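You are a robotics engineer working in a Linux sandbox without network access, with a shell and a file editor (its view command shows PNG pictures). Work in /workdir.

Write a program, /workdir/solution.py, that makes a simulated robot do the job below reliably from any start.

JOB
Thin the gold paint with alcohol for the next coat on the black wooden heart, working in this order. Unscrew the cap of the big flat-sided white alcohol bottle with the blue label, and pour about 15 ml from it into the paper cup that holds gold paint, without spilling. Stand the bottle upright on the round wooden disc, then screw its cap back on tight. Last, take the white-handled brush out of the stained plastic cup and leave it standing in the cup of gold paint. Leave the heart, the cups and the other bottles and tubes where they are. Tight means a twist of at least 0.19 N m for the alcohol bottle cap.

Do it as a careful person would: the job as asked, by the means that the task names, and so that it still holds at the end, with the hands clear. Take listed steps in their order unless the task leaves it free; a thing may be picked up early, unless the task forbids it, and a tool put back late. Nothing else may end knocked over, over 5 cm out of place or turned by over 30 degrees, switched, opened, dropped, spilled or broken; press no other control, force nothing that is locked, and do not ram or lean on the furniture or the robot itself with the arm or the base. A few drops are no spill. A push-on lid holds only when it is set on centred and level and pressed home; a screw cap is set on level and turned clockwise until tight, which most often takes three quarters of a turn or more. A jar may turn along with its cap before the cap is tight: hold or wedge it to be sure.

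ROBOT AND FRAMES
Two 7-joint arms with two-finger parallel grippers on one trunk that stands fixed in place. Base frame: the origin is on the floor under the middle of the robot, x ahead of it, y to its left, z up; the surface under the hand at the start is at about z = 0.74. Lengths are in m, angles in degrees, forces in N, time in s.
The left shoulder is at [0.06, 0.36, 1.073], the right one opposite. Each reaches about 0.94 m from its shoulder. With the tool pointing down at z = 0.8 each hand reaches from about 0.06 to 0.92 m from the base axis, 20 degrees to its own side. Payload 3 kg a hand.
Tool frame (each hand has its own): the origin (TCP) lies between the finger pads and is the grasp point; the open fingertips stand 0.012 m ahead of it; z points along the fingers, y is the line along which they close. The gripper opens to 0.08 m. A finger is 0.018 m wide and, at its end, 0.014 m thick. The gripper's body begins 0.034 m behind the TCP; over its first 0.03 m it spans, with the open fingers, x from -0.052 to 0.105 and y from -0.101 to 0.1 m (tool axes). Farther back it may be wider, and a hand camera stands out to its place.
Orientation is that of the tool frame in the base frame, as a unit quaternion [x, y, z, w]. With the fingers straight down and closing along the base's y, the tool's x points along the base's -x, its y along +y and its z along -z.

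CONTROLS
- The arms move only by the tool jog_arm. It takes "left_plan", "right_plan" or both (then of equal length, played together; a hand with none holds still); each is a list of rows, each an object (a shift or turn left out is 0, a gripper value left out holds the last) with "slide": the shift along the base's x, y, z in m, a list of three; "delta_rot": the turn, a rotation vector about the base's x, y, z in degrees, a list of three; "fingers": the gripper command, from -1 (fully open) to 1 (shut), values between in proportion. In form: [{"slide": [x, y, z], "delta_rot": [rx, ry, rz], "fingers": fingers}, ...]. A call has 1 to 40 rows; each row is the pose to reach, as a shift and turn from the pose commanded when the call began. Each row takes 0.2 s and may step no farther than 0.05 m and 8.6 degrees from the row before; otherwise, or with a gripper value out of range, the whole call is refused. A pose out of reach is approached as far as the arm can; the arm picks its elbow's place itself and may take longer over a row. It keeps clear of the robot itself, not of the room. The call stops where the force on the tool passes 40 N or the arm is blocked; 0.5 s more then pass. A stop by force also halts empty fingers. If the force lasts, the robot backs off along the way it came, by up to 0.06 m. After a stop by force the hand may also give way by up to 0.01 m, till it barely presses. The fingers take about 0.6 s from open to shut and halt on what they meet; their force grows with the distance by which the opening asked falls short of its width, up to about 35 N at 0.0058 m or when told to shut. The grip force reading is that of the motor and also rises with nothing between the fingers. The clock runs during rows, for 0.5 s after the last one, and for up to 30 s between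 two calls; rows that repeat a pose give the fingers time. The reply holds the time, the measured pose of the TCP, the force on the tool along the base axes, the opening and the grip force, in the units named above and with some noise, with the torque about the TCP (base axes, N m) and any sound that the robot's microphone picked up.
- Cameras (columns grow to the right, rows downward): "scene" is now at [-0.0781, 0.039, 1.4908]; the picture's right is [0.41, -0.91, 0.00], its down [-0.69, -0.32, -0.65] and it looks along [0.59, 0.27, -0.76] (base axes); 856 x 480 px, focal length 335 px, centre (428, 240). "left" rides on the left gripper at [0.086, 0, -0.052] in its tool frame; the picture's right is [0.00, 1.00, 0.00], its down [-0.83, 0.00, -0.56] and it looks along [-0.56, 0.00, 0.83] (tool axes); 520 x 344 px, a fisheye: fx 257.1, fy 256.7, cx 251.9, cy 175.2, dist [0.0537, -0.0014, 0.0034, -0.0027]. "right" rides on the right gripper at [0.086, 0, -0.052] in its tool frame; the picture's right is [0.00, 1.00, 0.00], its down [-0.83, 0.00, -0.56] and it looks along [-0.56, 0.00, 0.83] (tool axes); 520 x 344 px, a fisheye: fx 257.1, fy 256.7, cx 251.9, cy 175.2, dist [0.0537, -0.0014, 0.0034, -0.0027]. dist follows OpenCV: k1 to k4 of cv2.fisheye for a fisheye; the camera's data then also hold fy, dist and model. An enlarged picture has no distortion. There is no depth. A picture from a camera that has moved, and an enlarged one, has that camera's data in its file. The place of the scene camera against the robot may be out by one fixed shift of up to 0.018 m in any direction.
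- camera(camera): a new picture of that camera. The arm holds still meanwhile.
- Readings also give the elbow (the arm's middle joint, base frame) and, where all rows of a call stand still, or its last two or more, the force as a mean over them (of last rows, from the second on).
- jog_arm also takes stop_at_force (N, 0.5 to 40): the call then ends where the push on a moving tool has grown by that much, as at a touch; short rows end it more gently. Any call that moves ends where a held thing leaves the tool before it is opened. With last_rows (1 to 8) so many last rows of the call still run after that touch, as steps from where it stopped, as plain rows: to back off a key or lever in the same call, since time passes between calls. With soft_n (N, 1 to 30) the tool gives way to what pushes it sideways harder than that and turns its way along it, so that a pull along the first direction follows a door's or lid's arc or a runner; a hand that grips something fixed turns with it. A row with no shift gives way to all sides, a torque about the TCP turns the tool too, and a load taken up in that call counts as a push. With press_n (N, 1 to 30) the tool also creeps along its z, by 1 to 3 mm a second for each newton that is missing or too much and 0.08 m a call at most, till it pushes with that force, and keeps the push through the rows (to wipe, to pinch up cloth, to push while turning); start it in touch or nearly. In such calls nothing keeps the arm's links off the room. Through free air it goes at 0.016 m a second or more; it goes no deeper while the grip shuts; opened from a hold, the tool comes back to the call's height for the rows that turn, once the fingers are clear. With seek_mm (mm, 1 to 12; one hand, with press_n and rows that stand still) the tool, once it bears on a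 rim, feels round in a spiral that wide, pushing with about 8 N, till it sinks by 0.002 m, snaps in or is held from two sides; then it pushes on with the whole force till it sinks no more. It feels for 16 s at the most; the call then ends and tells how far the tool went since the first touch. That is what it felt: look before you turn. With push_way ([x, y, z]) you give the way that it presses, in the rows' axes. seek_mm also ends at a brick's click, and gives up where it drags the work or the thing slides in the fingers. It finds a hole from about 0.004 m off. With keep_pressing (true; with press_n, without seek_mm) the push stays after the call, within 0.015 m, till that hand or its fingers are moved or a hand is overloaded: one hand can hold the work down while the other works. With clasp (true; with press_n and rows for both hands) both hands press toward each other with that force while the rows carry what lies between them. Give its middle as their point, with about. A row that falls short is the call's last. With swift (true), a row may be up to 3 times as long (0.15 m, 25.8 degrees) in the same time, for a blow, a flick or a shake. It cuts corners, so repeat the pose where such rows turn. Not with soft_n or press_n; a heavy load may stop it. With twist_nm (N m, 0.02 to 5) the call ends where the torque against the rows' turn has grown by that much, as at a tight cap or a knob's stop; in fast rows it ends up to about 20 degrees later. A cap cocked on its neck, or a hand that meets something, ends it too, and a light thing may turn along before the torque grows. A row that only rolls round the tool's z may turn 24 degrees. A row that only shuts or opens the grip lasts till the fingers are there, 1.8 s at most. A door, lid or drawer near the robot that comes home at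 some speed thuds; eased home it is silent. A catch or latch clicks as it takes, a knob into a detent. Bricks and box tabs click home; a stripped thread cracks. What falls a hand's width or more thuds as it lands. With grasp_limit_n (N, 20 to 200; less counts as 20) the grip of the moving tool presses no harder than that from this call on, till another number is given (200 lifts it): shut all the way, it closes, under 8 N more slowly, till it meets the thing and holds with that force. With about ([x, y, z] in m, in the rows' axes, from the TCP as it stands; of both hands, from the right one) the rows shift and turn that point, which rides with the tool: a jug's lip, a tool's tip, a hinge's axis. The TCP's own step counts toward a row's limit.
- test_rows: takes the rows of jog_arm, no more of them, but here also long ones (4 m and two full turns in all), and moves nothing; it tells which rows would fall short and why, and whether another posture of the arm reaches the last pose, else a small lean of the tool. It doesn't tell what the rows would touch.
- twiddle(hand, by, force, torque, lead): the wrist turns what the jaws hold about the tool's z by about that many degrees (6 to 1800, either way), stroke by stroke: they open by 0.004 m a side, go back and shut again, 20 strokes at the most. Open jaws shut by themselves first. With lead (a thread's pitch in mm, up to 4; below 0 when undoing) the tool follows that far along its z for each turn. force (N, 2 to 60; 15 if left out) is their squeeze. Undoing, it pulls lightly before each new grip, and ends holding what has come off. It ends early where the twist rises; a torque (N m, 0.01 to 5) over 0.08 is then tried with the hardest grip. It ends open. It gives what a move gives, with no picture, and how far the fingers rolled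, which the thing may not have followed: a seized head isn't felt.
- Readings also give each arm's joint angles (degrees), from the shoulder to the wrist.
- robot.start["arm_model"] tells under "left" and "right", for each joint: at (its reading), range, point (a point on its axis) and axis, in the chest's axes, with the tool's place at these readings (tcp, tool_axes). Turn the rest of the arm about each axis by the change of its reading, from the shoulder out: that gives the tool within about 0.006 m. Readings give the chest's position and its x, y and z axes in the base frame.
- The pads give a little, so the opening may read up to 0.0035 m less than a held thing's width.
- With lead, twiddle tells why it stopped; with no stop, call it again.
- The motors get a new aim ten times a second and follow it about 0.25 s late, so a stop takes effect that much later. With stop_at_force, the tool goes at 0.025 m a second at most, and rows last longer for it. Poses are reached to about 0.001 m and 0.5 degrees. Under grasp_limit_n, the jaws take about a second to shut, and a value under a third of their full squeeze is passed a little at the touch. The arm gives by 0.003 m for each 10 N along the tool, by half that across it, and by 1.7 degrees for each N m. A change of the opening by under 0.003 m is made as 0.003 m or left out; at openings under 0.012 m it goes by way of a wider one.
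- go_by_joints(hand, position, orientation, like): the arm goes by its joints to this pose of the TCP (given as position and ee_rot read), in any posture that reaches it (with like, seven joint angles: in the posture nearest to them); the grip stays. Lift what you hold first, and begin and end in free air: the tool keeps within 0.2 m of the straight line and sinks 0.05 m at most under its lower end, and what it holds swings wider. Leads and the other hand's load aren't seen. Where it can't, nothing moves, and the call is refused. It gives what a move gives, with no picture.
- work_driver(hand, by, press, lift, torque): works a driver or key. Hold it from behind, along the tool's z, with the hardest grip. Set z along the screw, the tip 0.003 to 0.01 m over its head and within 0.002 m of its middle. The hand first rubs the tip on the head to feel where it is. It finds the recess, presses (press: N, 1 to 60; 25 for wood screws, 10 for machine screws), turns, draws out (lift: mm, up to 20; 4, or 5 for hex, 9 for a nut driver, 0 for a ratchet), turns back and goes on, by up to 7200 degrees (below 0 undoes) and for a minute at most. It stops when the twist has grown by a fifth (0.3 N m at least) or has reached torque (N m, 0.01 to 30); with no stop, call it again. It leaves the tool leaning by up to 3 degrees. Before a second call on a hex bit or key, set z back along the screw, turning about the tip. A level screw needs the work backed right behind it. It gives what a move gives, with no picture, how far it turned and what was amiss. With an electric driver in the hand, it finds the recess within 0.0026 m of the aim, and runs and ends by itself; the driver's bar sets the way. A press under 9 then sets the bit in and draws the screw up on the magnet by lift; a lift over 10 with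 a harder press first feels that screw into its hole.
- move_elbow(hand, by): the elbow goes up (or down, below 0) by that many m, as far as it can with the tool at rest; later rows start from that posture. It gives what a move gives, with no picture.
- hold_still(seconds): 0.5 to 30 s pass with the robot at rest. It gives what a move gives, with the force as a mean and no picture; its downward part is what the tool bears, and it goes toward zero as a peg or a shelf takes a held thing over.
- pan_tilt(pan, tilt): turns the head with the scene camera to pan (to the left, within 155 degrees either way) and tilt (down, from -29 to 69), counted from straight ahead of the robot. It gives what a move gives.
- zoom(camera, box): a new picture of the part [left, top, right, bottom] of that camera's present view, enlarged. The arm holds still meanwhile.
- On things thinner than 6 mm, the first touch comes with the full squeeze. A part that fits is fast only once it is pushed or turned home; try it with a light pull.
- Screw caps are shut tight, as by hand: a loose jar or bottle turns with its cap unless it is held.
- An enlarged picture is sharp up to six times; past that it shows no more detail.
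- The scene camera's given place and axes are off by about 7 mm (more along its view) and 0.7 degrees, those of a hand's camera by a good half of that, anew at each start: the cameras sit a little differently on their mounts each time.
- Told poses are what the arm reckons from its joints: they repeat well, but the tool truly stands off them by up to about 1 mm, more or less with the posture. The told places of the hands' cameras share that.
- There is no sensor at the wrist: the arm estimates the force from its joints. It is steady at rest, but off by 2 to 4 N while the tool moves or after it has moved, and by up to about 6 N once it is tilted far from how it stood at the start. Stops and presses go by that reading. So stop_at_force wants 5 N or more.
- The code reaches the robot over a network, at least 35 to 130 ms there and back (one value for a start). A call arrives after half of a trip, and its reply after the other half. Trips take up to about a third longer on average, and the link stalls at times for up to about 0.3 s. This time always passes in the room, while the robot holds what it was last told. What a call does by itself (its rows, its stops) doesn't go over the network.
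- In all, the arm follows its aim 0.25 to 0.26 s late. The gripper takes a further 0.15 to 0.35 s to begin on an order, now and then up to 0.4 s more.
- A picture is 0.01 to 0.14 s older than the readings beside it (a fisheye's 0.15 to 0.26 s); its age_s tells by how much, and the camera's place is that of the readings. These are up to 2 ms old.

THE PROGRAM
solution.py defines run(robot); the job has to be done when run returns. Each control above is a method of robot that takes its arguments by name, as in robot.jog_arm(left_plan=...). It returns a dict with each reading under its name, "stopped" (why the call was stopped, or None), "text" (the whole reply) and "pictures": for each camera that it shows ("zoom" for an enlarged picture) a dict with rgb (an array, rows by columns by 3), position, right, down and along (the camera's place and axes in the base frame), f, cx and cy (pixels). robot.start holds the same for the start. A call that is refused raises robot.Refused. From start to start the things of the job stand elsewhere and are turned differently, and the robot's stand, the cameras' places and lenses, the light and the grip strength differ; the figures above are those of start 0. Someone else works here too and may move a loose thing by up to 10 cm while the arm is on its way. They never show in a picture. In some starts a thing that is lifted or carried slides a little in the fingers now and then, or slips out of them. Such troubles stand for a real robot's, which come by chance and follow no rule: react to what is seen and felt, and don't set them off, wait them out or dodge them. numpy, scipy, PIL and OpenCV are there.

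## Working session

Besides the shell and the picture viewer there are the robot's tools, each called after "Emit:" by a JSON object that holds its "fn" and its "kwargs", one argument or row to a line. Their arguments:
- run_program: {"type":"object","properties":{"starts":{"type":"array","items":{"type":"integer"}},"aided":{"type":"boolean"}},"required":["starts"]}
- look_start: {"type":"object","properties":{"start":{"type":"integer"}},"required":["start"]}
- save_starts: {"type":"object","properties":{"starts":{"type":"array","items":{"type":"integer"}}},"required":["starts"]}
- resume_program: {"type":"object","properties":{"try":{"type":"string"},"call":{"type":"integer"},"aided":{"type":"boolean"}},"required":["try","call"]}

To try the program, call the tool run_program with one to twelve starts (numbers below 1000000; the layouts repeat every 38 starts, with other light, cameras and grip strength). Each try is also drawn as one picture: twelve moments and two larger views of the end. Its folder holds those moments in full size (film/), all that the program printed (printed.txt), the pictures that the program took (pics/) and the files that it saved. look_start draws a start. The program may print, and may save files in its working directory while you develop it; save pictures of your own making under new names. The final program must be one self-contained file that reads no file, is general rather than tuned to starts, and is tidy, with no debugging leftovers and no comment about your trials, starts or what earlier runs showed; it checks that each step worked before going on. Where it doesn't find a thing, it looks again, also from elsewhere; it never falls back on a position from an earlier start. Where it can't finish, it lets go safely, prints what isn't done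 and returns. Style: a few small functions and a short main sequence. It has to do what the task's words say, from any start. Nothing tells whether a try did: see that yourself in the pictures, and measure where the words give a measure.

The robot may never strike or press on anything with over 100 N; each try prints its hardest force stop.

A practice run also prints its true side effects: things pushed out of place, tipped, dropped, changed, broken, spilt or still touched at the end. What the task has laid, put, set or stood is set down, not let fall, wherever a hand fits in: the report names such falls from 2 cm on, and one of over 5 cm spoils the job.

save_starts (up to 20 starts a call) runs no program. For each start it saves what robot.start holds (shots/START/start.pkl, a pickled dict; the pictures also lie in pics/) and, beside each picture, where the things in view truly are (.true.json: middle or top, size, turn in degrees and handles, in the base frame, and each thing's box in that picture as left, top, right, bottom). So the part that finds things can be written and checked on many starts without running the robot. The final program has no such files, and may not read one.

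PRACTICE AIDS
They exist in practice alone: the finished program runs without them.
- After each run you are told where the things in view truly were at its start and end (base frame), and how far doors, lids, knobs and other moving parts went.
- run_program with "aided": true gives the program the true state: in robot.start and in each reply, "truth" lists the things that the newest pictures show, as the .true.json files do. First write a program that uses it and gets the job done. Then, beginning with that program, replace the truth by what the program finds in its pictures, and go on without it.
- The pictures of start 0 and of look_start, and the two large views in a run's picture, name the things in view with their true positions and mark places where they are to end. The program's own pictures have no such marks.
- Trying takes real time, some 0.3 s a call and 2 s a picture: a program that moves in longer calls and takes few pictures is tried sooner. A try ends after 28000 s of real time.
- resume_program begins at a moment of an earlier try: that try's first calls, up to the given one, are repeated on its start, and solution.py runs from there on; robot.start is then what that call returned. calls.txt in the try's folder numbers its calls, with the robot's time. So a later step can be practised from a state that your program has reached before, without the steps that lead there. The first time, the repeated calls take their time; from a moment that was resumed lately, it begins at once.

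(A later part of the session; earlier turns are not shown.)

View /tmp/m.png

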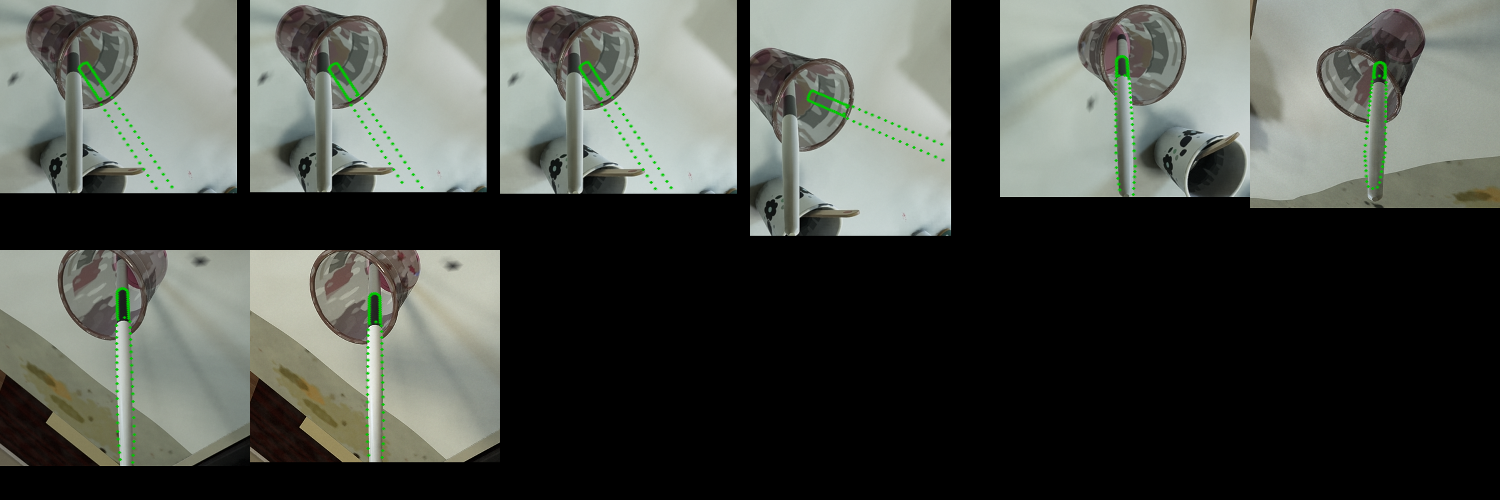

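```bash
cd /workdir; wc -l src/*.py; cat src/10_base.py src/20_arm.py
```

```text
   78 src/10_base.py
  338 src/20_arm.py
  106 src/25_view.py
  266 src/28_things.py
   56 src/29_calibrate.py
  117 src/30_room.py
   90 src/35_survey.py
  135 src/40_handling.py
  183 src/50_open.py
   59 src/55_carry.py
  144 src/60_pour.py
  108 src/70_close.py
   42 src/80_brush.py
   66 src/90_main.py
 1788 total
"""Thin the gold paint: open the alcohol bottle, pour 15 ml, stand it on the disc, cap it, move the brush.

The hand cameras survey the table, calibrate themselves on it and map what stands there.
Every reach is then planned against that map, and every step is checked by sight or touch.
"""
import contextlib
import copy
import functools
import itertools

import cv2
import numpy as np
from scipy import interpolate, ndimage, optimize, spatial
from scipy.spatial.transform import Rotation

TABLE = 0.74
UP = np.array([0.0, 0.0, 1.0])
RNG = np.random.default_rng(0)


class Trouble(Exception):
    """A step could not be done."""


# ---------------------------------------------------------------- geometry

def unit(v):
    v = np.asarray(v, float)
    return v / (np.linalg.norm(v, axis=-1, keepdims=True) + 1e-12)


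def turn(x=0.0, y=0.0, z=0.0):
    """The pose that turns by this rotation vector (degrees)."""
    return pose(rotation=Rotation.from_rotvec([x, y, z], degrees=True).as_matrix())


def pose(position=(0, 0, 0), rotation=np.eye(3)):
    T = np.eye(4)
    T[:3, :3], T[:3, 3] = rotation, position
    return T


def apply(T, points):
    """Points (n, 3) carried by one pose or by a stack of poses."""
    return points @ np.swapaxes(T[..., :3, :3], -1, -2) + T[..., None, :3, 3]


def raised(T, height):
    return pose(UP * height) @ T


def difference(a, b):
    """Shift and rotation vector (degrees) that lead from pose a to pose b."""
    rotation = Rotation.from_matrix(b[:3, :3] @ a[:3, :3].T)
    return b[:3, 3] - a[:3, 3], rotation.as_rotvec(degrees=True)


def between(a, b, count):
    """count poses on the straight way from a (left out) to b."""
    shift, spin = difference(a, b)
    return [pose(a[:3, 3] + s * shift, turn(*s * spin)[:3, :3] @ a[:3, :3])
            for s in np.linspace(0, 1, count + 1)[1:]]


def slant(pitch, camera_up=True):
    """A tool that points along +x, pitch degrees below level, its jaws closing level."""
    return turn(y=90 + pitch) @ turn(z=180 * camera_up)


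def ring(radius, height=0.0, count=32):
    a = np.linspace(0, 2 * np.pi, count, endpoint=False)
    return np.stack([radius * np.cos(a), radius * np.sin(a), np.full(count, height)], 1)


def ranked(scores, limit=None):
    """Indices of the finite scores, best first."""
    order = np.argsort(-scores)
    return order[np.isfinite(scores[order])][:limit]


# ---------------------------------------------------------------- the arms

CAMERA = pose([0.086, 0, -0.052]) @ turn(y=-34.25) @ turn(z=90)   # in the tool frame
# Balls that cover the hand: x, y, z in the tool frame, and radius.
HAND = np.array([(0, y, z, 0.024) for z in (-0.056, -0.092) for y in np.linspace(-0.083, 0.083, 7)]
                + [(0, 0, z, 0.048) for z in (-0.135, -0.175, -0.215, -0.255)]
                + [(-0.039, y, z, 0.018) for y in (-0.0105, 0.0105) for z in (-0.0525, -0.0735)]
                + [(0.092, 0, -0.065, 0.021), (0.058, 0, -0.082, 0.013), (0, -0.068, -0.128, 0.029), (0, 0.068, -0.128, 0.029)])
# Balls that cover the links: at a joint, then so far along two joint axes (mirrored for the other arm), and radius.
LINKS = [(1, 1, 0.06, 2, 0, 0.08), (1, 1, -0.06, 2, 0, 0.08), (2, 1, 0, 2, 0, 0.07),
         (3, 3, 0.055, 4, 0, 0.072), (3, 3, -0.055, 4, 0, 0.072),
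         (4, 4, 0.37, 5, 0, 0.065), (4, 4, 0.30, 5, 0, 0.062), (4, 4, 0.24, 5, 0.005, 0.06),
         (4, 4, 0.18, 5, 0.045, 0.052), (4, 4, 0.12, 5, 0.072, 0.046), (4, 4, 0.06, 5, 0.082, 0.05),
         (4, 4, 0, 5, 0.075, 0.062), (4, 4, 0, 5, 0.01, 0.058)]
FINGER = [(0.007, 0.005, 0.012), (0.011, -0.007, 0.014), (0.019, -0.02, 0.016), (0.024, -0.032, 0.016)]
NO_LOAD = np.zeros((0, 4))
OPEN = 0.08
ELBOW_FOLD, WRIST_FOLD = 160, 5       # bent farther, the arm comes too near itself


class Arm:
    """One arm: its kinematics, its clearance from the room, and its moves."""

    def __init__(self, robot, state, side, room):
        self.robot, self.state, self.side, self.room = robot, state, side, room
        self.sign = 1 if side == 'left' else -1
        model, chest = state['arm_model'][side], np.array(state['chest position'])
        self.zero = np.array(model['at'])
        self.low, self.high = np.array(model['range']).T
        self.high[3], self.low[5] = ELBOW_FOLD, WRIST_FOLD
        self.points, self.axes = model['point'] + chest, unit(model['axis'])
        self.tool = pose(model['tcp'] + chest, Rotation.from_matrix(np.transpose(model['tool_axes'])).as_matrix())
        self.column = np.array([(*self.points[0, :2], z, 0.095) for z in np.arange(TABLE + 0.05, 1.1, 0.07)] + [(*chest, 0.07)])
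        self.other = None
        self.held = None
        self.grasp = np.eye(4)       # pose of what the hand holds, in the tool frame
        self.mount = np.eye(4)       # true pose of the hand camera in its nominal frame

    def read(self, name):
        return np.array(self.state[f'{self.side}_{name}'])

    @property
    def joints(self):
        return self.read('joint angles')

    @property
    def pose(self):
        return pose(self.read('position'), Rotation.from_quat(self.read('ee_rot')).as_matrix())

    @property
    def load(self):
        return NO_LOAD if self.held is None else self.held.carried(self.grasp)

    @property
    def parked(self):
        """The posture in which it waits: high up, and as far out to its side as there is room."""
        out = 40.0 if self.room.sides[self.side] > 0.72 else 18.0
        return np.array([-out, -38, 0, 132, 0, 86, -out])

    @property
    def rest(self):
        return self.bulk(self.parked, opening=OPEN, load=NO_LOAD)

    def forward(self, q):
        """Tool poses, joint points and joint axes for the postures q (n, 7)."""
        angles = np.radians(np.atleast_2d(q) - self.zero)[:, :, None, None]
        R, t = np.tile(np.eye(3), (len(angles), 1, 1)), np.zeros((len(angles), 3))
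        points, axes = np.empty((2, len(angles), 7, 3))
        for i, (point, axis) in enumerate(zip(self.points, self.axes)):
            K = np.cross(np.eye(3), axis)
            points[:, i], axes[:, i] = R @ point + t, R @ axis
            R = R @ (np.eye(3) + np.sin(angles[:, i]) * K + (1 - np.cos(angles[:, i])) * (K @ K))
            t = points[:, i] - R @ point
        T = np.tile(np.eye(4), (len(angles), 1, 1))
        T[:, :3, :3], T[:, :3, 3] = R, t
        return T @ self.tool, points, axes

    def solve(self, q, error, rows=slice(0, 6), rounds=6):
        """Least joint steps, as the robot takes them, that cancel these rows of error(tool poses)."""
        for _ in range(rounds):
            T, points, axes = self.forward(q)
            J = np.concatenate([np.cross(axes, T[:, None, :3, 3] - points), axes], 2)[:, :, rows]
            e = error(T)
            gram = J.transpose(0, 2, 1) @ J + 1e-4 * np.eye(J.shape[2])
            step = np.degrees(J @ np.linalg.solve(gram, e[..., None]))[..., 0]
            q = np.clip(q + step / np.maximum(1, np.abs(step).max(1, keepdims=True) / 25), self.low, self.high)
        return q, np.abs(e).max(1) < 0.002

    def inverse(self, goals, q, rounds=6):
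        def error(T):
            spin = Rotation.from_matrix(goals[:, :3, :3] @ T[:, :3, :3].transpose(0, 2, 1))
            return np.concatenate([goals[:, :3, 3] - T[:, :3, 3], spin.as_rotvec()], 1)
        return self.solve(q, error, rounds=rounds)

    def balls(self, q, opening=None, load=None):
        """Centres (n, k, 3) and radii (k) of balls over the links, the hand and its load, in that order."""
        half = (self.read('opening') if opening is None else opening) / 2
        fingers = [(0, s * (half + y), z, 0.012) for s in (-1, 1) for y, z in ((0.006, 0.003), (0.017, -0.021))]
        carried = np.vstack([HAND, fingers, self.load if load is None else load])
        T, points, axes = self.forward(q)
        links = [points[:, j] + self.sign * (s * axes[:, a] - t * axes[:, b]) for j, a, s, b, t, _ in LINKS]
        centres = np.concatenate([np.stack(links, 1), apply(T, carried[:, :3])], 1)
        return centres, np.concatenate([[link[-1] for link in LINKS], carried[:, 3]])

    def outline(self):
        """Balls (base frame) that cover what the hand camera sees of its own fingers."""
        half = self.read('opening') / 2
        balls = np.array([(0, s * (half + y), z, r) for s in (-1, 1) for y, z, r in FINGER])
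        return np.column_stack([apply(self.pose, balls[:, :3]), balls[:, 3]])

    def bulk(self, q=None, **how):
        """Balls (base frame) that cover the arm in these postures, or in its present one."""
        centres, radii = self.balls(self.joints if q is None else q, **how)
        return np.column_stack([centres.reshape(-1, 3), np.tile(radii, len(centres))])

    def clearance(self, q, opening=None, load=None, skip=(), partner=None, exact=False):
        """How far each posture keeps from the room (but for the things in skip) and from the robot.

        partner holds the balls to assume for the other arm. In exact moves the hand may come nearer."""
        centres, radii = self.balls(q, opening, load)
        body = len(LINKS) + len(HAND)
        rest = np.vstack([self.other.column, self.other.bulk() if partner is None else partner])
        gaps = ball_distance(centres, rest) - radii
        gaps[:, 2:] = np.minimum(gaps[:, 2:], self.room.distance(centres[:, 2:], [*skip, self.held, self.other.held]) - radii[2:])
        gaps[:, 8:] = np.minimum(gaps[:, 8:], ball_distance(centres[:, 8:], self.column) - radii[8:] - 0.01)
        gaps[:, len(LINKS):] *= 1 + 0.3 * exact
        gaps[:, body:body + 4] *= 1 + 1.5 * exact
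        return np.minimum(gaps.min(1), (centres[:, :body, 2] - radii[:body] - TABLE).min(1) * (1 + 1.5 * exact))

    def trace(self, paths, q, need, how):
        """Follow each path from near its posture in q: the score, whether the margins are kept, and the postures.

        The score grows with the clearance and the room left in the joints, and falls as the elbow swings out."""
        q, alive = self.inverse(paths[:, 0], q, 22)
        ways, score, kept = np.repeat(q[:, None], paths.shape[1], 1), np.full(len(q), np.inf), alive.copy()
        for step in range(paths.shape[1]):
            i = np.flatnonzero(alive)
            if not len(i):
                break
            last = ways[i, step - 1]
            ways[i, step], reached = self.inverse(paths[i, step], last, 5)
            q = ways[i, step]
            room = np.minimum(np.minimum(q - self.low, self.high - q).min(1), q[:, 3] - 30)
            gap = self.clearance(q, exact=True, **how)
            alive[i] = reached & (gap > need - 0.03) & (np.abs(q - last).max(1) < 35)
            kept[i] &= (gap > need) & (room > 500 * need)
            score[i] = np.minimum(score[i], np.minimum(gap / 0.03, 1) + np.minimum(0.6, np.minimum(room / 40, room / 10 - 0.9)))
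        score -= 0.0004 * np.abs(ways[:, 0] - self.joints).sum(1) + 0.003 * np.abs(ways[..., 2]).max(1)
        return np.where(alive, score, -np.inf), kept & alive, ways

    def postures(self, paths, need=0.01, seeds=12, **how):
        """For each path of tool poses (c, m, 4, 4), the score of the best way along it (-inf: none) and its postures.

        The search begins with random postures and then varies the most promising ones."""
        which = np.repeat(np.arange(len(paths)), seeds)
        q = RNG.uniform(self.low, self.high, (len(which), 7)) * [.6, .9, .7, 1, 1, .9, 1]
        q[:, 3], q[::seeds] = 110, self.joints
        best, ways = np.full(len(paths), -np.inf), np.zeros((*paths.shape[:2], 7))
        for spread in (25, 10, 0):
            score, kept, found = self.trace(paths[which], q, need, how)
            for i in ranked(np.where(kept, score, -np.inf)):
                if score[i] > best[which[i]]:
                    best[which[i]], ways[which[i]] = score[i], found[i]
            order = ranked(score)
            firsts = np.sort(np.unique(which[order], return_index=True)[1])
            parents = np.repeat(order[firsts][:len(paths) // 6 + 3], seeds)
            if not len(parents):
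                break
            which, q = which[parents], found[parents, 0] + RNG.normal(0, spread, (len(parents), 7))
        return best, ways

    def vantages(self, target, bearings=range(0, 360, 30), slopes=(30, 45, 60, 75), reaches=(0.28, 0.38, 0.52), partner=None):
        """Postures, with their scores, in which the hand camera has a free sight of the target."""
        offsets = np.array([(turn(z=bearing) @ turn(y=-slope))[:3, 0] * reach
                            for bearing, slope, reach in itertools.product(bearings, slopes, reaches)])
        lines = target + np.linspace(0.15, 1, 18)[:, None] * offsets[:, None]
        partner = self.other.bulk() if partner is None else partner
        gaps = self.room.distance(lines)
        free = np.minimum(gaps, ball_distance(lines, partner))[:, 4:].min(1)
        merits = np.minimum(free, 0.04) * 25 + np.minimum(gaps.min(1), 0.02) * 50 + np.minimum(unit(offsets)[:, 2], 0.7) * 3
        merits = np.where(free > 0.01, merits - 4 * np.linalg.norm(offsets, axis=1), -np.inf)
        tools = aimed(target + offsets, target)
        scores, ways = self.postures(tools[:, None], need=0.015, seeds=3, partner=partner)
        return scores + np.repeat(merits, len(tools) // len(merits)), ways

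    def route(self, goal, upright=None, count=24):
        """Postures that lead clear of everything to the posture goal, or None.

        upright is a direction in the tool frame that has to keep pointing up."""
        ends = np.array([self.joints, goal])
        heights = self.forward(ends)[0][:, 2, 3]
        s, fine = np.linspace(0, 1, count), np.linspace(0, 1, 4 * count - 3)
        need = np.minimum(0.025, self.clearance(ends) - 0.002)
        if need[1] < -0.002:
            return None
        need = np.minimum(0.025, np.minimum(need[0] + 0.1 * s, need[1] + 0.1 * (1 - s)))
        for tries, spread in ((12, 10), (120, 45), (400, 80)):
            bend = np.linspace(0, 1, tries)[:, None, None] * np.sin(np.pi * s)[:, None]
            q = ends[0] + np.outer(s, ends[1] - ends[0]) + bend * RNG.normal(0, spread, (tries, 1, 7))
            z = (np.interp(s, [0, 1], heights) + bend[..., 0] * RNG.uniform(0, 0.3, (tries, 1))).ravel()

            def error(T):
                lean = [] if upright is None else np.cross(T[:, :3, :3] @ upright, UP).T[:2]
                return np.column_stack([z - T[:, 2, 3], *lean])
            q, ok = self.solve(q.reshape(-1, 7), error, slice(2, 3 if upright is None else 5), 10)
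            ok &= self.clearance(q) > np.tile(need, tries)
            q = q.reshape(tries, count, 7)
            q[:, -1] = goal
            steps = np.abs(np.diff(q, axis=1)).max(2)
            good = ok.reshape(tries, count)[:, 1:-1].all(1) & (steps.max(1) < 22)
            for i in ranked(np.where(good, -steps.sum(1), -np.inf), 10):
                route = interpolate.interp1d(s, q[i], axis=0)(fine)
                if (self.clearance(route) > np.interp(fine, s, need) - 0.005).all():
                    return route
        return None

    def call(self, control, **arguments):
        reply = getattr(self.robot, control)(**arguments)
        self.state.update(reply)
        if self.held is not None:
            self.held.pose = self.pose @ self.grasp
        return reply

    def follow(self, route, upright=None):
        """Drive along a route in hops, the shorter the nearer it passes to anything."""
        tools, gaps, at = self.forward(route)[0], self.clearance(route), 0

        def safe(end):
            line = np.linspace(route[at], route[end], end - at + 1)
            if upright is not None and (self.forward(line)[0][:, 2, :3] @ upright).min() < 0.998:
                return False
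            gap = self.clearance(line)
            return (gap > np.minimum(gaps[at:end + 1] - 0.002, 0.04)).all() and np.ptp(line, axis=0).max() < 6 + 600 * gap.min()
        while at < len(route) - 1:
            at = max([at + 1, *itertools.takewhile(safe, range(at + 2, len(route)))])
            reply = self.call('go_by_joints', hand=self.side, position=tools[at, :3, 3].tolist(),
                              orientation=Rotation.from_matrix(tools[at, :3, :3]).as_quat().tolist(),
                              like=route[at].tolist())
            if reply['stopped']:
                raise Trouble(f'the {self.side} arm was stopped on its way: {reply["stopped"]}')

    def head_for(self, scores, goals):
        """Go to the best of these postures that can be reached; tells which, or None."""
        upright = self.pose[2, :3] if isinstance(self.held, Bottle) else None
        for i in ranked(scores, 8):
            route = self.route(goals[i], upright)
            if route is not None:
                with contextlib.suppress(self.robot.Refused):
                    self.follow(route, upright)
                    return i
        return None

    def travel(self, scores, ways):
        """Go to the start of the best of these ways that can be reached; tells which."""
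        i = self.head_for(scores, ways[:, 0])
        if i is None:
            raise Trouble(f'the {self.side} arm finds no clear way')
        return i

    def move(self, *goals, speed=0.1, spin=25, opening=None, **options):
        """Straight moves through the goals at speed (m/s) and spin (degrees/s); tells why it stopped."""
        poses = [self.pose]
        for goal in goals:
            shift, angle = map(np.linalg.norm, difference(poses[-1], goal))
            poses += between(poses[-1], goal, int(np.ceil(max(shift / speed, angle / spin, 0.01) / 0.2)))
        grip = {} if opening is None else {'fingers': 1 - 2 * opening / OPEN}
        for i in range(0, len(poses) - 1, 40):
            steps = [difference(poses[i], p) for p in poses[i + 1:i + 41]]
            rows = [{'slide': s.tolist(), 'delta_rot': r.tolist(), **grip} for s, r in steps]
            reply = self.call('jog_arm', **{f'{self.side}_plan': rows}, **options)
            if reply['stopped']:
                return reply['stopped']
            if 'out of reach' in reply['text'] and np.linalg.norm(difference(self.pose, poses[i + len(rows)])[0]) > 0.003:
                raise Trouble(f'the {self.side} arm falls short')
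        return None

    def grip(self, opening, **options):
        """Set the jaws (0 shuts them); tells how far open they then are."""
        self.call('jog_arm', **{f'{self.side}_plan': [{'fingers': 1 - 2 * opening / OPEN}]}, **options)
        return float(self.read('opening'))

    def hold(self, thing):
        """Count the thing, as it now lies, as part of the hand."""
        self.held, self.grasp = thing, np.linalg.inv(self.pose) @ thing.pose

    def release(self, opening):
        self.held = None
        self.grip(opening)

    def lower(self, depth):
        """Sink by depth at most, till the hand or its load bears on something; tells whether it did."""
        goal = raised(self.pose, -depth)
        for _ in range(4):
            height = self.pose[2, 3]
            stopped = self.move(goal, speed=0.01, stop_at_force=6)
            if not stopped or height - self.pose[2, 3] < 0.002:
                break
        return bool(stopped)

    def picture(self):
        self.call('hold_still', seconds=0.5)
        return View(self.robot.camera(camera=self.side)['pictures'][self.side], self)

    def look(self, thing):
        """A picture, and an enlarged one of the thing."""
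        view = self.picture()
        return [view, view.enlarged((thing.place + thing.top) / 2, 0.045 + 0.3 * thing.circle[1] + thing.circle[0])]

    def park(self):
        """Go up and out of the way; where the arms bar each other, they give way by turns."""
        for arm in (self, self.other) * 6:
            if np.abs(self.joints - self.parked).max() < 8:
                return
            if not isinstance(arm.held, Bottle):
                goals = np.clip(RNG.normal(arm.joints, 15, (300, 7)), arm.low + 8, arm.high - 8)
                goals[0] = arm.parked
                merits = np.minimum(arm.clearance(goals), 0.06) - np.abs(goals - goals[0]).mean(1) / 1000
                arm.head_for(merits + (np.arange(300) == 0), goals)
        raise Trouble(f'the {self.side} arm finds no way back')


def aimed(eyes, targets, rolls=range(0, 360, 30)):
    """Tool poses that put the hand camera at each eye, facing its target, in each of the rolls."""
    eyes, targets = np.broadcast_arrays(np.atleast_2d(eyes), targets)
    along = unit(targets - eyes)
    right = unit(np.cross(along, [0.6, 0.8, 0]))
    cameras = np.array([pose(*p) for p in zip(eyes, np.stack([right, np.cross(along, right), along], 2))])
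    tools = np.array([turn(z=roll) @ turn(x=-10) @ np.linalg.inv(CAMERA) for roll in rolls])
    return (cameras[:, None] @ tools).reshape(-1, 4, 4)


def ball_distance(points, balls):
    """Distance of each point from the nearest of the balls (m, 4)."""
    parts = np.array_split(points.reshape(-1, 3), points.size * len(balls) // 6000000 + 1)
    gaps = [(spatial.distance.cdist(part, balls[:, :3]) - balls[:, 3]).min(1) for part in parts]
    return np.concatenate(gaps).reshape(points.shape[:-1])
```

```bash
cd /workdir; cat src/25_view.py src/28_things.py
```

```text
# ---------------------------------------------------------------- pictures

FAR = 9.0


def blur(image, sigma):
    return cv2.GaussianBlur(image, (0, 0), sigma)


class View:
    """A picture of a hand camera, and the way between its pixels and the base frame."""

    def __init__(self, picture, arm):
        self.arm, self.tool = arm, arm.pose
        axes = Rotation.from_matrix(np.column_stack([picture[k] for k in ('right', 'down', 'along')]))
        self.nominal = pose((self.tool @ CAMERA)[:3, 3], axes.as_matrix())
        self.focal = np.array([picture['f'], picture.get('fy') or picture['f']])
        self.centre = np.array([picture['cx'], picture['cy']]) - 0.5
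        self.lens = np.array(picture['dist']) if picture.get('model') == 'fisheye' else None
        self.rgb = np.ascontiguousarray(picture['rgb'], np.uint8)
        self.depth = self.free_depth()

    @property
    def colour(self):
        return np.float32(self.rgb)

    @property
    def grey(self):
        return self.colour.mean(2)

    @property
    def clear(self):
        return np.float32(self.depth == FAR)

    def soft(self):
        return blur(self.colour, 0.7 if self.lens is not None else 1.0)

    @property
    def pose(self):
        return self.nominal @ self.arm.mount

    @property
    def eye(self):
        return self.pose[:3, 3]

    def project(self, points):
        T = self.pose
        local = (points - T[:3, 3]) @ T[:3, :3]
        across = np.hypot(local[..., 0], local[..., 1]) + 1e-9
        angle = np.minimum(np.arctan2(across, local[..., 2]), 1.5)
        reach = np.tan(angle) if self.lens is None else angle * np.polyval([*self.lens[::-1], 1], angle ** 2)
        return self.centre + self.focal * local[..., :2] * (reach / across)[..., None]

    def bearings(self, pixels):
        """Directions of these pixels in the camera's own frame."""
        flat = (pixels - self.centre) / self.focal
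        reach = np.linalg.norm(flat, axis=-1, keepdims=True) + 1e-9
        angle = np.arctan(reach)
        for _ in range(0 if self.lens is None else 8):
            angle = reach / np.polyval([*self.lens[::-1], 1], angle ** 2)
        return np.concatenate([flat / reach * np.sin(angle), np.cos(angle)], -1)

    def sample(self, image, points):
        """What image holds where the points (n, m, 3) appear; 0 outside the picture."""
        return cv2.remap(image, self.project(points).astype(np.float32), None, cv2.INTER_LINEAR)

    def enlarged(self, point, radius):
        """A new, enlarged picture of what lies within radius of the point."""
        size = np.array(self.depth.shape[::-1])
        half = np.clip(self.focal[0] * radius / np.linalg.norm(point - self.eye), 44, size.min() / 2 - 1)
        middle = np.clip(self.project(point), half, size - half)
        box = [int(v) for v in (*middle - half, *middle + half)]
        return View(self.arm.robot.zoom(camera=self.arm.side, box=box)['pictures']['zoom'], self.arm)

    def papery(self):
        """1 where the picture is bright and has no colour of its own."""
        light = blur(self.colour, 1)
        return ((light.min(2) > 0.8 * light.max(2)) & (light.mean(2) > 0.7 * np.percentile(self.grey, 95))
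                & (light.mean(2) > 130)).astype(np.float32)

    def white(self):
        paper = self.colour[self.papery() * self.clear > 0]
        return np.median(paper, 0) if len(paper) > 500 else np.float32(200)

    def shades(self, points):
        """The colours at these points (n, m, 3), as shares of the paper's white."""
        return self.sample(self.soft, points) / self.white

    def free_depth(self):
        """How far each pixel sees before the robot or the lens's rim covers the room."""
        depth = np.zeros(self.rgb.shape[:2], np.float32)
        depth[2:-2, 2:-2] = FAR
        if self.lens is not None:
            depth[self.bearings(np.moveaxis(np.indices(depth.shape)[::-1], 0, -1))[..., 2] < 0.52] = 0
        for *centre, radius in np.vstack([self.arm.other.bulk(load=NO_LOAD) + [0, 0, 0, 0.004], self.arm.outline()]):
            along = unit(centre - self.eye)
            if along @ self.pose[:3, 2] > 0.3:
                across = unit(np.cross(along, [0.3, 0.5, 0.1]))
                edge = self.project(centre + ring(radius, count=12) @ [across, np.cross(along, across), along])
                depth = np.minimum(depth, cv2.fillConvexPoly(np.full_like(depth, FAR), np.clip(edge, -9999, 9999).astype(np.int32),
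                                                             np.linalg.norm(centre - self.eye) - radius / 2))
        return depth


# ---------------------------------------------------------------- the things of the job

def slab(half_x, half_y, height):
    """A level oblong with rounded corners."""
    circle = ring(1, count=48)
    return np.sign(circle) * np.abs(circle) ** 0.4 * [half_x, half_y, 0] + height * UP


def drum(radius, low, high):
    return np.vstack([ring(radius, low), ring(radius, high)])


class Thing:
    """A thing of known shape. Its outlines in a picture are those of its convex parts."""

    parts = ()           # point sets in the thing's own frame
    solids = ()          # upright blocks that hold it: half sizes x and y, corner radius, foot, top
    balls = NO_LOAD      # balls that cover it while it is carried
    free = (0, 1)        # what a fit may change: shifts x, y, z, then turns about x, y, z
    circle = None        # radius and height of the level circle by which it is spotted
    floor = TABLE        # the height of what it stands on
    yaws = (0,)          # the turns in which it looks different

    def __init__(self, where=np.eye(4)):
        self.pose = where

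    @property
    def place(self):
        return self.pose[:3, 3]

    @property
    def top(self):
        return self.pose[:3] @ [0, 0, self.circle[1], 1]

    def carried(self, grasp):
        return np.column_stack([apply(grasp, self.balls[:, :3]), self.balls[:, 3]])

    def distance(self, points):
        local, gaps = (points - self.place) @ self.pose[:3, :3], []
        for half_x, half_y, corner, foot, top in self.solids:
            out = np.maximum(np.abs(local - UP * (foot + top) / 2) - [half_x - corner, half_y - corner, (top - foot) / 2], 0)
            gaps.append(np.hypot(np.maximum(np.hypot(out[..., 0], out[..., 1]) - corner, 0), out[..., 2]))
        return np.min(gaps, 0)

    def outline(self, view, count=48):
        """Points (own frame) on the outlines that this view shows, and the outlines' normals in the picture."""
        points, normals, covers = [], [], []
        for part in self.parts:
            pixels, local = view.project(apply(self.pose, part)), apply(np.linalg.inv(view.pose) @ self.pose, part)
            hull = cv2.convexHull(np.float32(local[:, :2] / np.maximum(local[:, 2:], 0.01)), returnPoints=False)[:, 0]
            hull = np.append(hull, hull[0])
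            run = np.append(0, np.cumsum(np.linalg.norm(np.diff(pixels[hull], axis=0), axis=1)))
            steps = np.linspace(0, run[-1], count, endpoint=False)
            on = np.stack([np.interp(steps, run, column) for column in part[hull].T], 1)
            pixels = view.project(apply(self.pose, on))
            shown = [all(cv2.pointPolygonTest(cover, tuple(p), True) < -1 for cover in covers) for p in pixels]
            points.append(on[shown])
            normals.append(unit(np.roll(pixels, 1, 0) - np.roll(pixels, -1, 0))[shown, ::-1] * [-1, 1])
            if np.ptp(part[:, 2]) > 0:
                covers.append(pixels.astype(np.float32))
        return np.vstack(points), np.vstack(normals)

    def edges(self, view, reach):
        """Outline points, their normals, the nearest good edge of each within reach (m), and its weight."""
        points, normals = self.outline(view)
        pixels = view.project(apply(self.pose, points))
        ranges = np.linalg.norm(apply(self.pose, points) - view.eye, axis=1)
        scale = view.focal[0] / np.linalg.norm(self.place - view.eye)
        step = max(0.5, reach * scale / 12)
        span = np.arange(-15, 16) * step
        lines = (pixels[:, None] + span[:, None] * normals[:, None]).astype(np.float32)
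        seen = cv2.remap(view.depth, lines, None, cv2.INTER_NEAREST).min(1) > ranges
        profile = cv2.remap(view.soft, lines, None, cv2.INTER_LINEAR)
        slope = np.linalg.norm(ndimage.gaussian_filter1d(profile, 1, axis=1, order=1, mode='nearest'), axis=2)
        slope /= min(step, 1) * (profile.mean((1, 2))[:, None] + 20)
        peak = (slope == ndimage.maximum_filter1d(slope, 3, axis=1))
        merit = (peak * slope / (slope + 0.06) * np.exp(-0.5 * (span / max(reach * scale * 0.6, 1.2)) ** 2))[:, 1:-1]
        best, rows = merit.argmax(1) + 1, np.arange(len(points))
        a, b, c = (slope[rows, best + k] for k in (-1, 0, 1))
        offset = span[best] + step * ((c - a) / np.maximum(4 * b - 2 * a - 2 * c, 1e-6)).clip(-1, 1)
        weight = b ** 2 / (b ** 2 + 0.02 ** 2) * (merit.max(1) > 0)
        return points[seen], normals[seen], (pixels + offset[:, None] * normals)[seen], weight[seen], scale

    def likeliest(self, poses, views):
        """These poses in the order of how many edges the outlines meet in them."""
        def support(where):
            self.pose = where
            return np.concatenate([self.edges(view, 0.002)[3] for view in views] + [np.zeros(20)]).mean()
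        return sorted(poses, key=support, reverse=True)

    def fit(self, views, reach=0.006, jaws=None):
        """Move the thing till its outlines lie on edges of the views; tells what share of them then does.

        What the views hardly show stays as it was. Between the jaws of a tool in that pose, it can only slide and pivot."""
        free, frame = (list(self.free), self.pose) if jaws is None else ([0, 2, 4], jaws)
        start, x = self.pose, np.zeros(len(free))

        def moved(x):
            change = np.zeros(6)
            change[free] = x
            return frame @ pose(change[:3] / 1000) @ turn(*change[3:]) @ np.linalg.inv(frame) @ start

        def misses(x):
            T, out = moved(x), []
            for view, points, normals, edge, weight, scale in found:
                off = ((view.project(apply(T, points)) - edge) * normals).sum(1)
                out.append(np.column_stack([off, 0.1 * scale * apply(T - start, points)]) / max(reach * scale / 3, 0.5))
            return np.vstack(out)

        for reach in np.geomspace(reach, 0.001, 6):
            found = [(view, *self.edges(view, reach)) for view in views]
            weight = np.concatenate([each[4] for each in found])
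            if len(weight) < 12:
                return 0.0
            for _ in range(3):
                now = misses(x)
                trust = weight[:, None] / np.hypot(1, now[:, :1])
                slopes = np.stack([(trust * (misses(x + step) - now)).ravel() for step in np.eye(len(x))], 1)
                x = x - np.linalg.lstsq(slopes, (trust * now).ravel(), rcond=None)[0]
            self.pose = moved(x)
        return np.mean(weight * (np.abs(misses(x)[:, 0]) < 1.5))

    def examine(self, views, place):
        """Fit the thing to the views, standing near this place; tells how well it fits."""
        heading = np.degrees(np.arctan2(self.pose[1, 0], self.pose[0, 0]))
        self.pose = self.likeliest([pose(place) @ turn(z=heading + yaw) for yaw in self.yaws], views)[0]
        return self.fit(views, 0.004)


class Pads(Thing):
    """The dark pads of the open fingers."""
    CORNERS = np.array([(6.5, 40, 12), (6.5, 50.5, 12), (9.3, 48.8, -4.2), (9.3, 40, -4.2)]) / 1000
    parts = [np.vstack([CORNERS, CORNERS * [-1, 1, 1]])]
    parts += [parts[0] * [1, -1, 1]]
    free = (0, 1, 2)


class Disc(Thing):
    name = 'wooden disc'
    parts = [ring(0.05, 0.006)]
    solids = [(0.05, 0.05, 0.05, 0, 0.006)]
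    circle = (0.05, 0.006)

    def coloured(self, red, green, blue):
        return red > 0.55 and 0.12 < 1 - blue / red < 0.5

    def bears(self, thing):
        return np.linalg.norm(thing.place - self.top) < 0.018


class Vessel(Thing):
    """A cup in which the brush may lean; its heading is then that of the brush."""
    rest = None          # the pose of the leaning brush
    brush = None

    def examine(self, views, place):
        share = super().examine(views, place)
        return min(share, self.brush.lean_in(self, views)) if self.brush else share


class Cup(Vessel):
    name = 'cup of gold paint'
    parts = [ring(0.0255, 0.055)]
    solids = [(0.0285, 0.0285, 0.0285, 0, 0.056)]
    circle = (0.0255, 0.055)
    rest = pose([-0.012, 0, 0.004]) @ turn(y=30)
    paint = None         # its content before the pouring

    def coloured(self, red, green, blue):
        return red < 0.8 and red - blue > 0.35 * red and green - blue > 0.12 * red

    def content(self, view):
        """Millilitres in the cup, from a new picture: the liquid shows brighter than the far wall above it."""
        view = view.enlarged(self.top - 0.01 * UP, 0.045)
        heights = np.arange(0.006, 0.046, 0.00025)
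        radii = 0.0188 + 0.113 * heights
        away = np.arctan2(*(self.place - view.eye)[1::-1]) + np.radians(np.arange(-55, 56, 2.5))
        wall = self.place + np.dstack(np.broadcast_arrays(np.outer(radii, np.cos(away)), np.outer(radii, np.sin(away)), heights[:, None]))
        mouth = wall + (view.eye - wall) * (self.top[2] - wall[..., 2:]) / (view.eye[2] - wall[..., 2:])
        fall = -ndimage.gaussian_filter1d(np.log(view.sample(view.soft, wall) + 8).mean(2), 3, axis=0, order=1)
        level = np.ma.median(np.ma.array(fall, mask=np.linalg.norm(mouth - self.top, axis=2) > 0.0215), 1).filled(0).argmax()
        return 1e6 * np.pi / 3 / 0.113 * (radii[level] ** 3 - 0.0188 ** 3)


class Brush(Thing):
    """Its frame begins at the tip of the hairs and runs up the black ferrule and the white handle."""
    name = 'brush'
    parts = [np.vstack([drum(0.0038, 0.069, 0.14), ring(0.002, 0.16)]), drum(0.0032, 0.044, 0.069)]
    solids = [(0.004, 0.004, 0.004, 0, 0.16)]
    balls = np.array([(0, 0, z, 0.006) for z in np.arange(0.004, 0.16, 0.014)])
    circle = (0.0, 0.16)
    free = (0, 1, 2, 3, 4)

    def brightness(self, views, heights):
        axis = apply(self.pose, np.outer(heights, UP))[None]
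        return np.median([view.shades(axis)[0].min(1) for view in views], 0)

    def likeness(self, views):
        """How much brighter the handle shows than its black end."""
        light = self.brightness(views, [0.052, 0.06, 0.086, 0.1, 0.115, 0.13])
        return light[2:].min() - light[:2].min()

    def fit(self, views, reach=0.006, jaws=None):
        """As for any thing; the step from black to white then tells its place along its length."""
        share, shifts = super().fit(views, reach, jaws), np.arange(-0.04, 0.041, 0.001)
        steps = np.correlate(self.brightness(views, 0.069 + shifts), [-1] * 10 + [0] + [1] * 10) / 10
        self.pose = self.pose @ pose(UP * shifts[10 + steps.argmax()])
        return share * min(steps.max() / 0.2, 1)

    def lean_in(self, cup, views):
        """Find the brush leaning on the rim of this cup; tells how well it shows there."""
        poses = [pose(cup.place) @ turn(z=bearing) @ cup.rest for bearing in range(0, 360, 4)]
        self.pose = self.likeliest(sorted(poses, key=lambda where: Brush(where).likeness(views))[-12:], views)[0]
        cup.pose = self.pose @ np.linalg.inv(cup.rest)
        share = super().fit(views, 0.003)
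        self.pose = self.pose @ pose(UP * ((cup.pose @ cup.rest)[2, 3] - self.place[2]) / self.pose[2, 2])
        return min(share, self.likeness(views))


class Tumbler(Vessel):
    name = 'stained cup with the brush'
    parts = [ring(0.0272, 0.061)]
    solids = [(0.028, 0.028, 0.028, 0, 0.062)]
    circle = (0.0272, 0.061)
    rest = pose([-0.014, 0, 0.0047]) @ turn(y=30)

    def coloured(self, red, green, blue):
        return 0.3 < red < 0.9 and 0.65 * red < green < 1.05 * red and blue > 0.9 * green


class Cap(Thing):
    name = 'cap'
    parts = [ring(0.0138, 0.015), drum(0.0145, 0, 0.014)]
    solids = [(0.0145, 0.0145, 0.0145, 0, 0.015)]
    balls = np.array([(0, 0, 0.0075, 0.016)])
    circle = (0.0142, 0.014)

    def coloured(self, red, green, blue):
        return min(red, green, blue) > max(0.5, 0.85 * max(red, green, blue))


class Bottle(Thing):
    name = 'alcohol bottle'
    BODY = np.vstack([slab(0.038, 0.0255, 0.002), slab(0.038, 0.0255, 0.1265), ring(0.013, 0.149)])
    LABELS = [np.array([(x, y, z) for x in (-0.029, 0.029) for z in (0.012, 0.111)]) for y in (-0.0255, 0.0255)]
    CAPPED = [part + 0.154 * UP for part in Cap.parts] + [BODY]
    OPEN = [ring(0.0104, 0.166), drum(0.0114, 0.15, 0.166), BODY, *LABELS]
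    solids = [(0.038, 0.0255, 0.01, 0, 0.128), (0.027, 0.02, 0.012, 0.128, 0.143), (0.0145, 0.0145, 0.0145, 0.143, 0.169)]
    balls = np.array([(x, y, z, 0.013) for x in (-0.026, 0, 0.026) for y in (-0.0135, 0.0135)
                      for z in np.linspace(0.011, 0.117, 6)] + [(0, 0, 0.128, 0.022), (0, 0, 0.156, 0.014)])
    free = (0, 1, 5)
    yaws = range(-90, 90, 10)
    capped = True

    @property
    def parts(self):
        return self.CAPPED if self.capped else self.OPEN

    @property
    def circle(self):
        return (0.0142, 0.168) if self.capped else (0.0104, 0.166)

    def coloured(self, red, green, blue):
        return Cap.coloured(self, red, green, blue) if self.capped else max(red, green, blue) < 0.75
```

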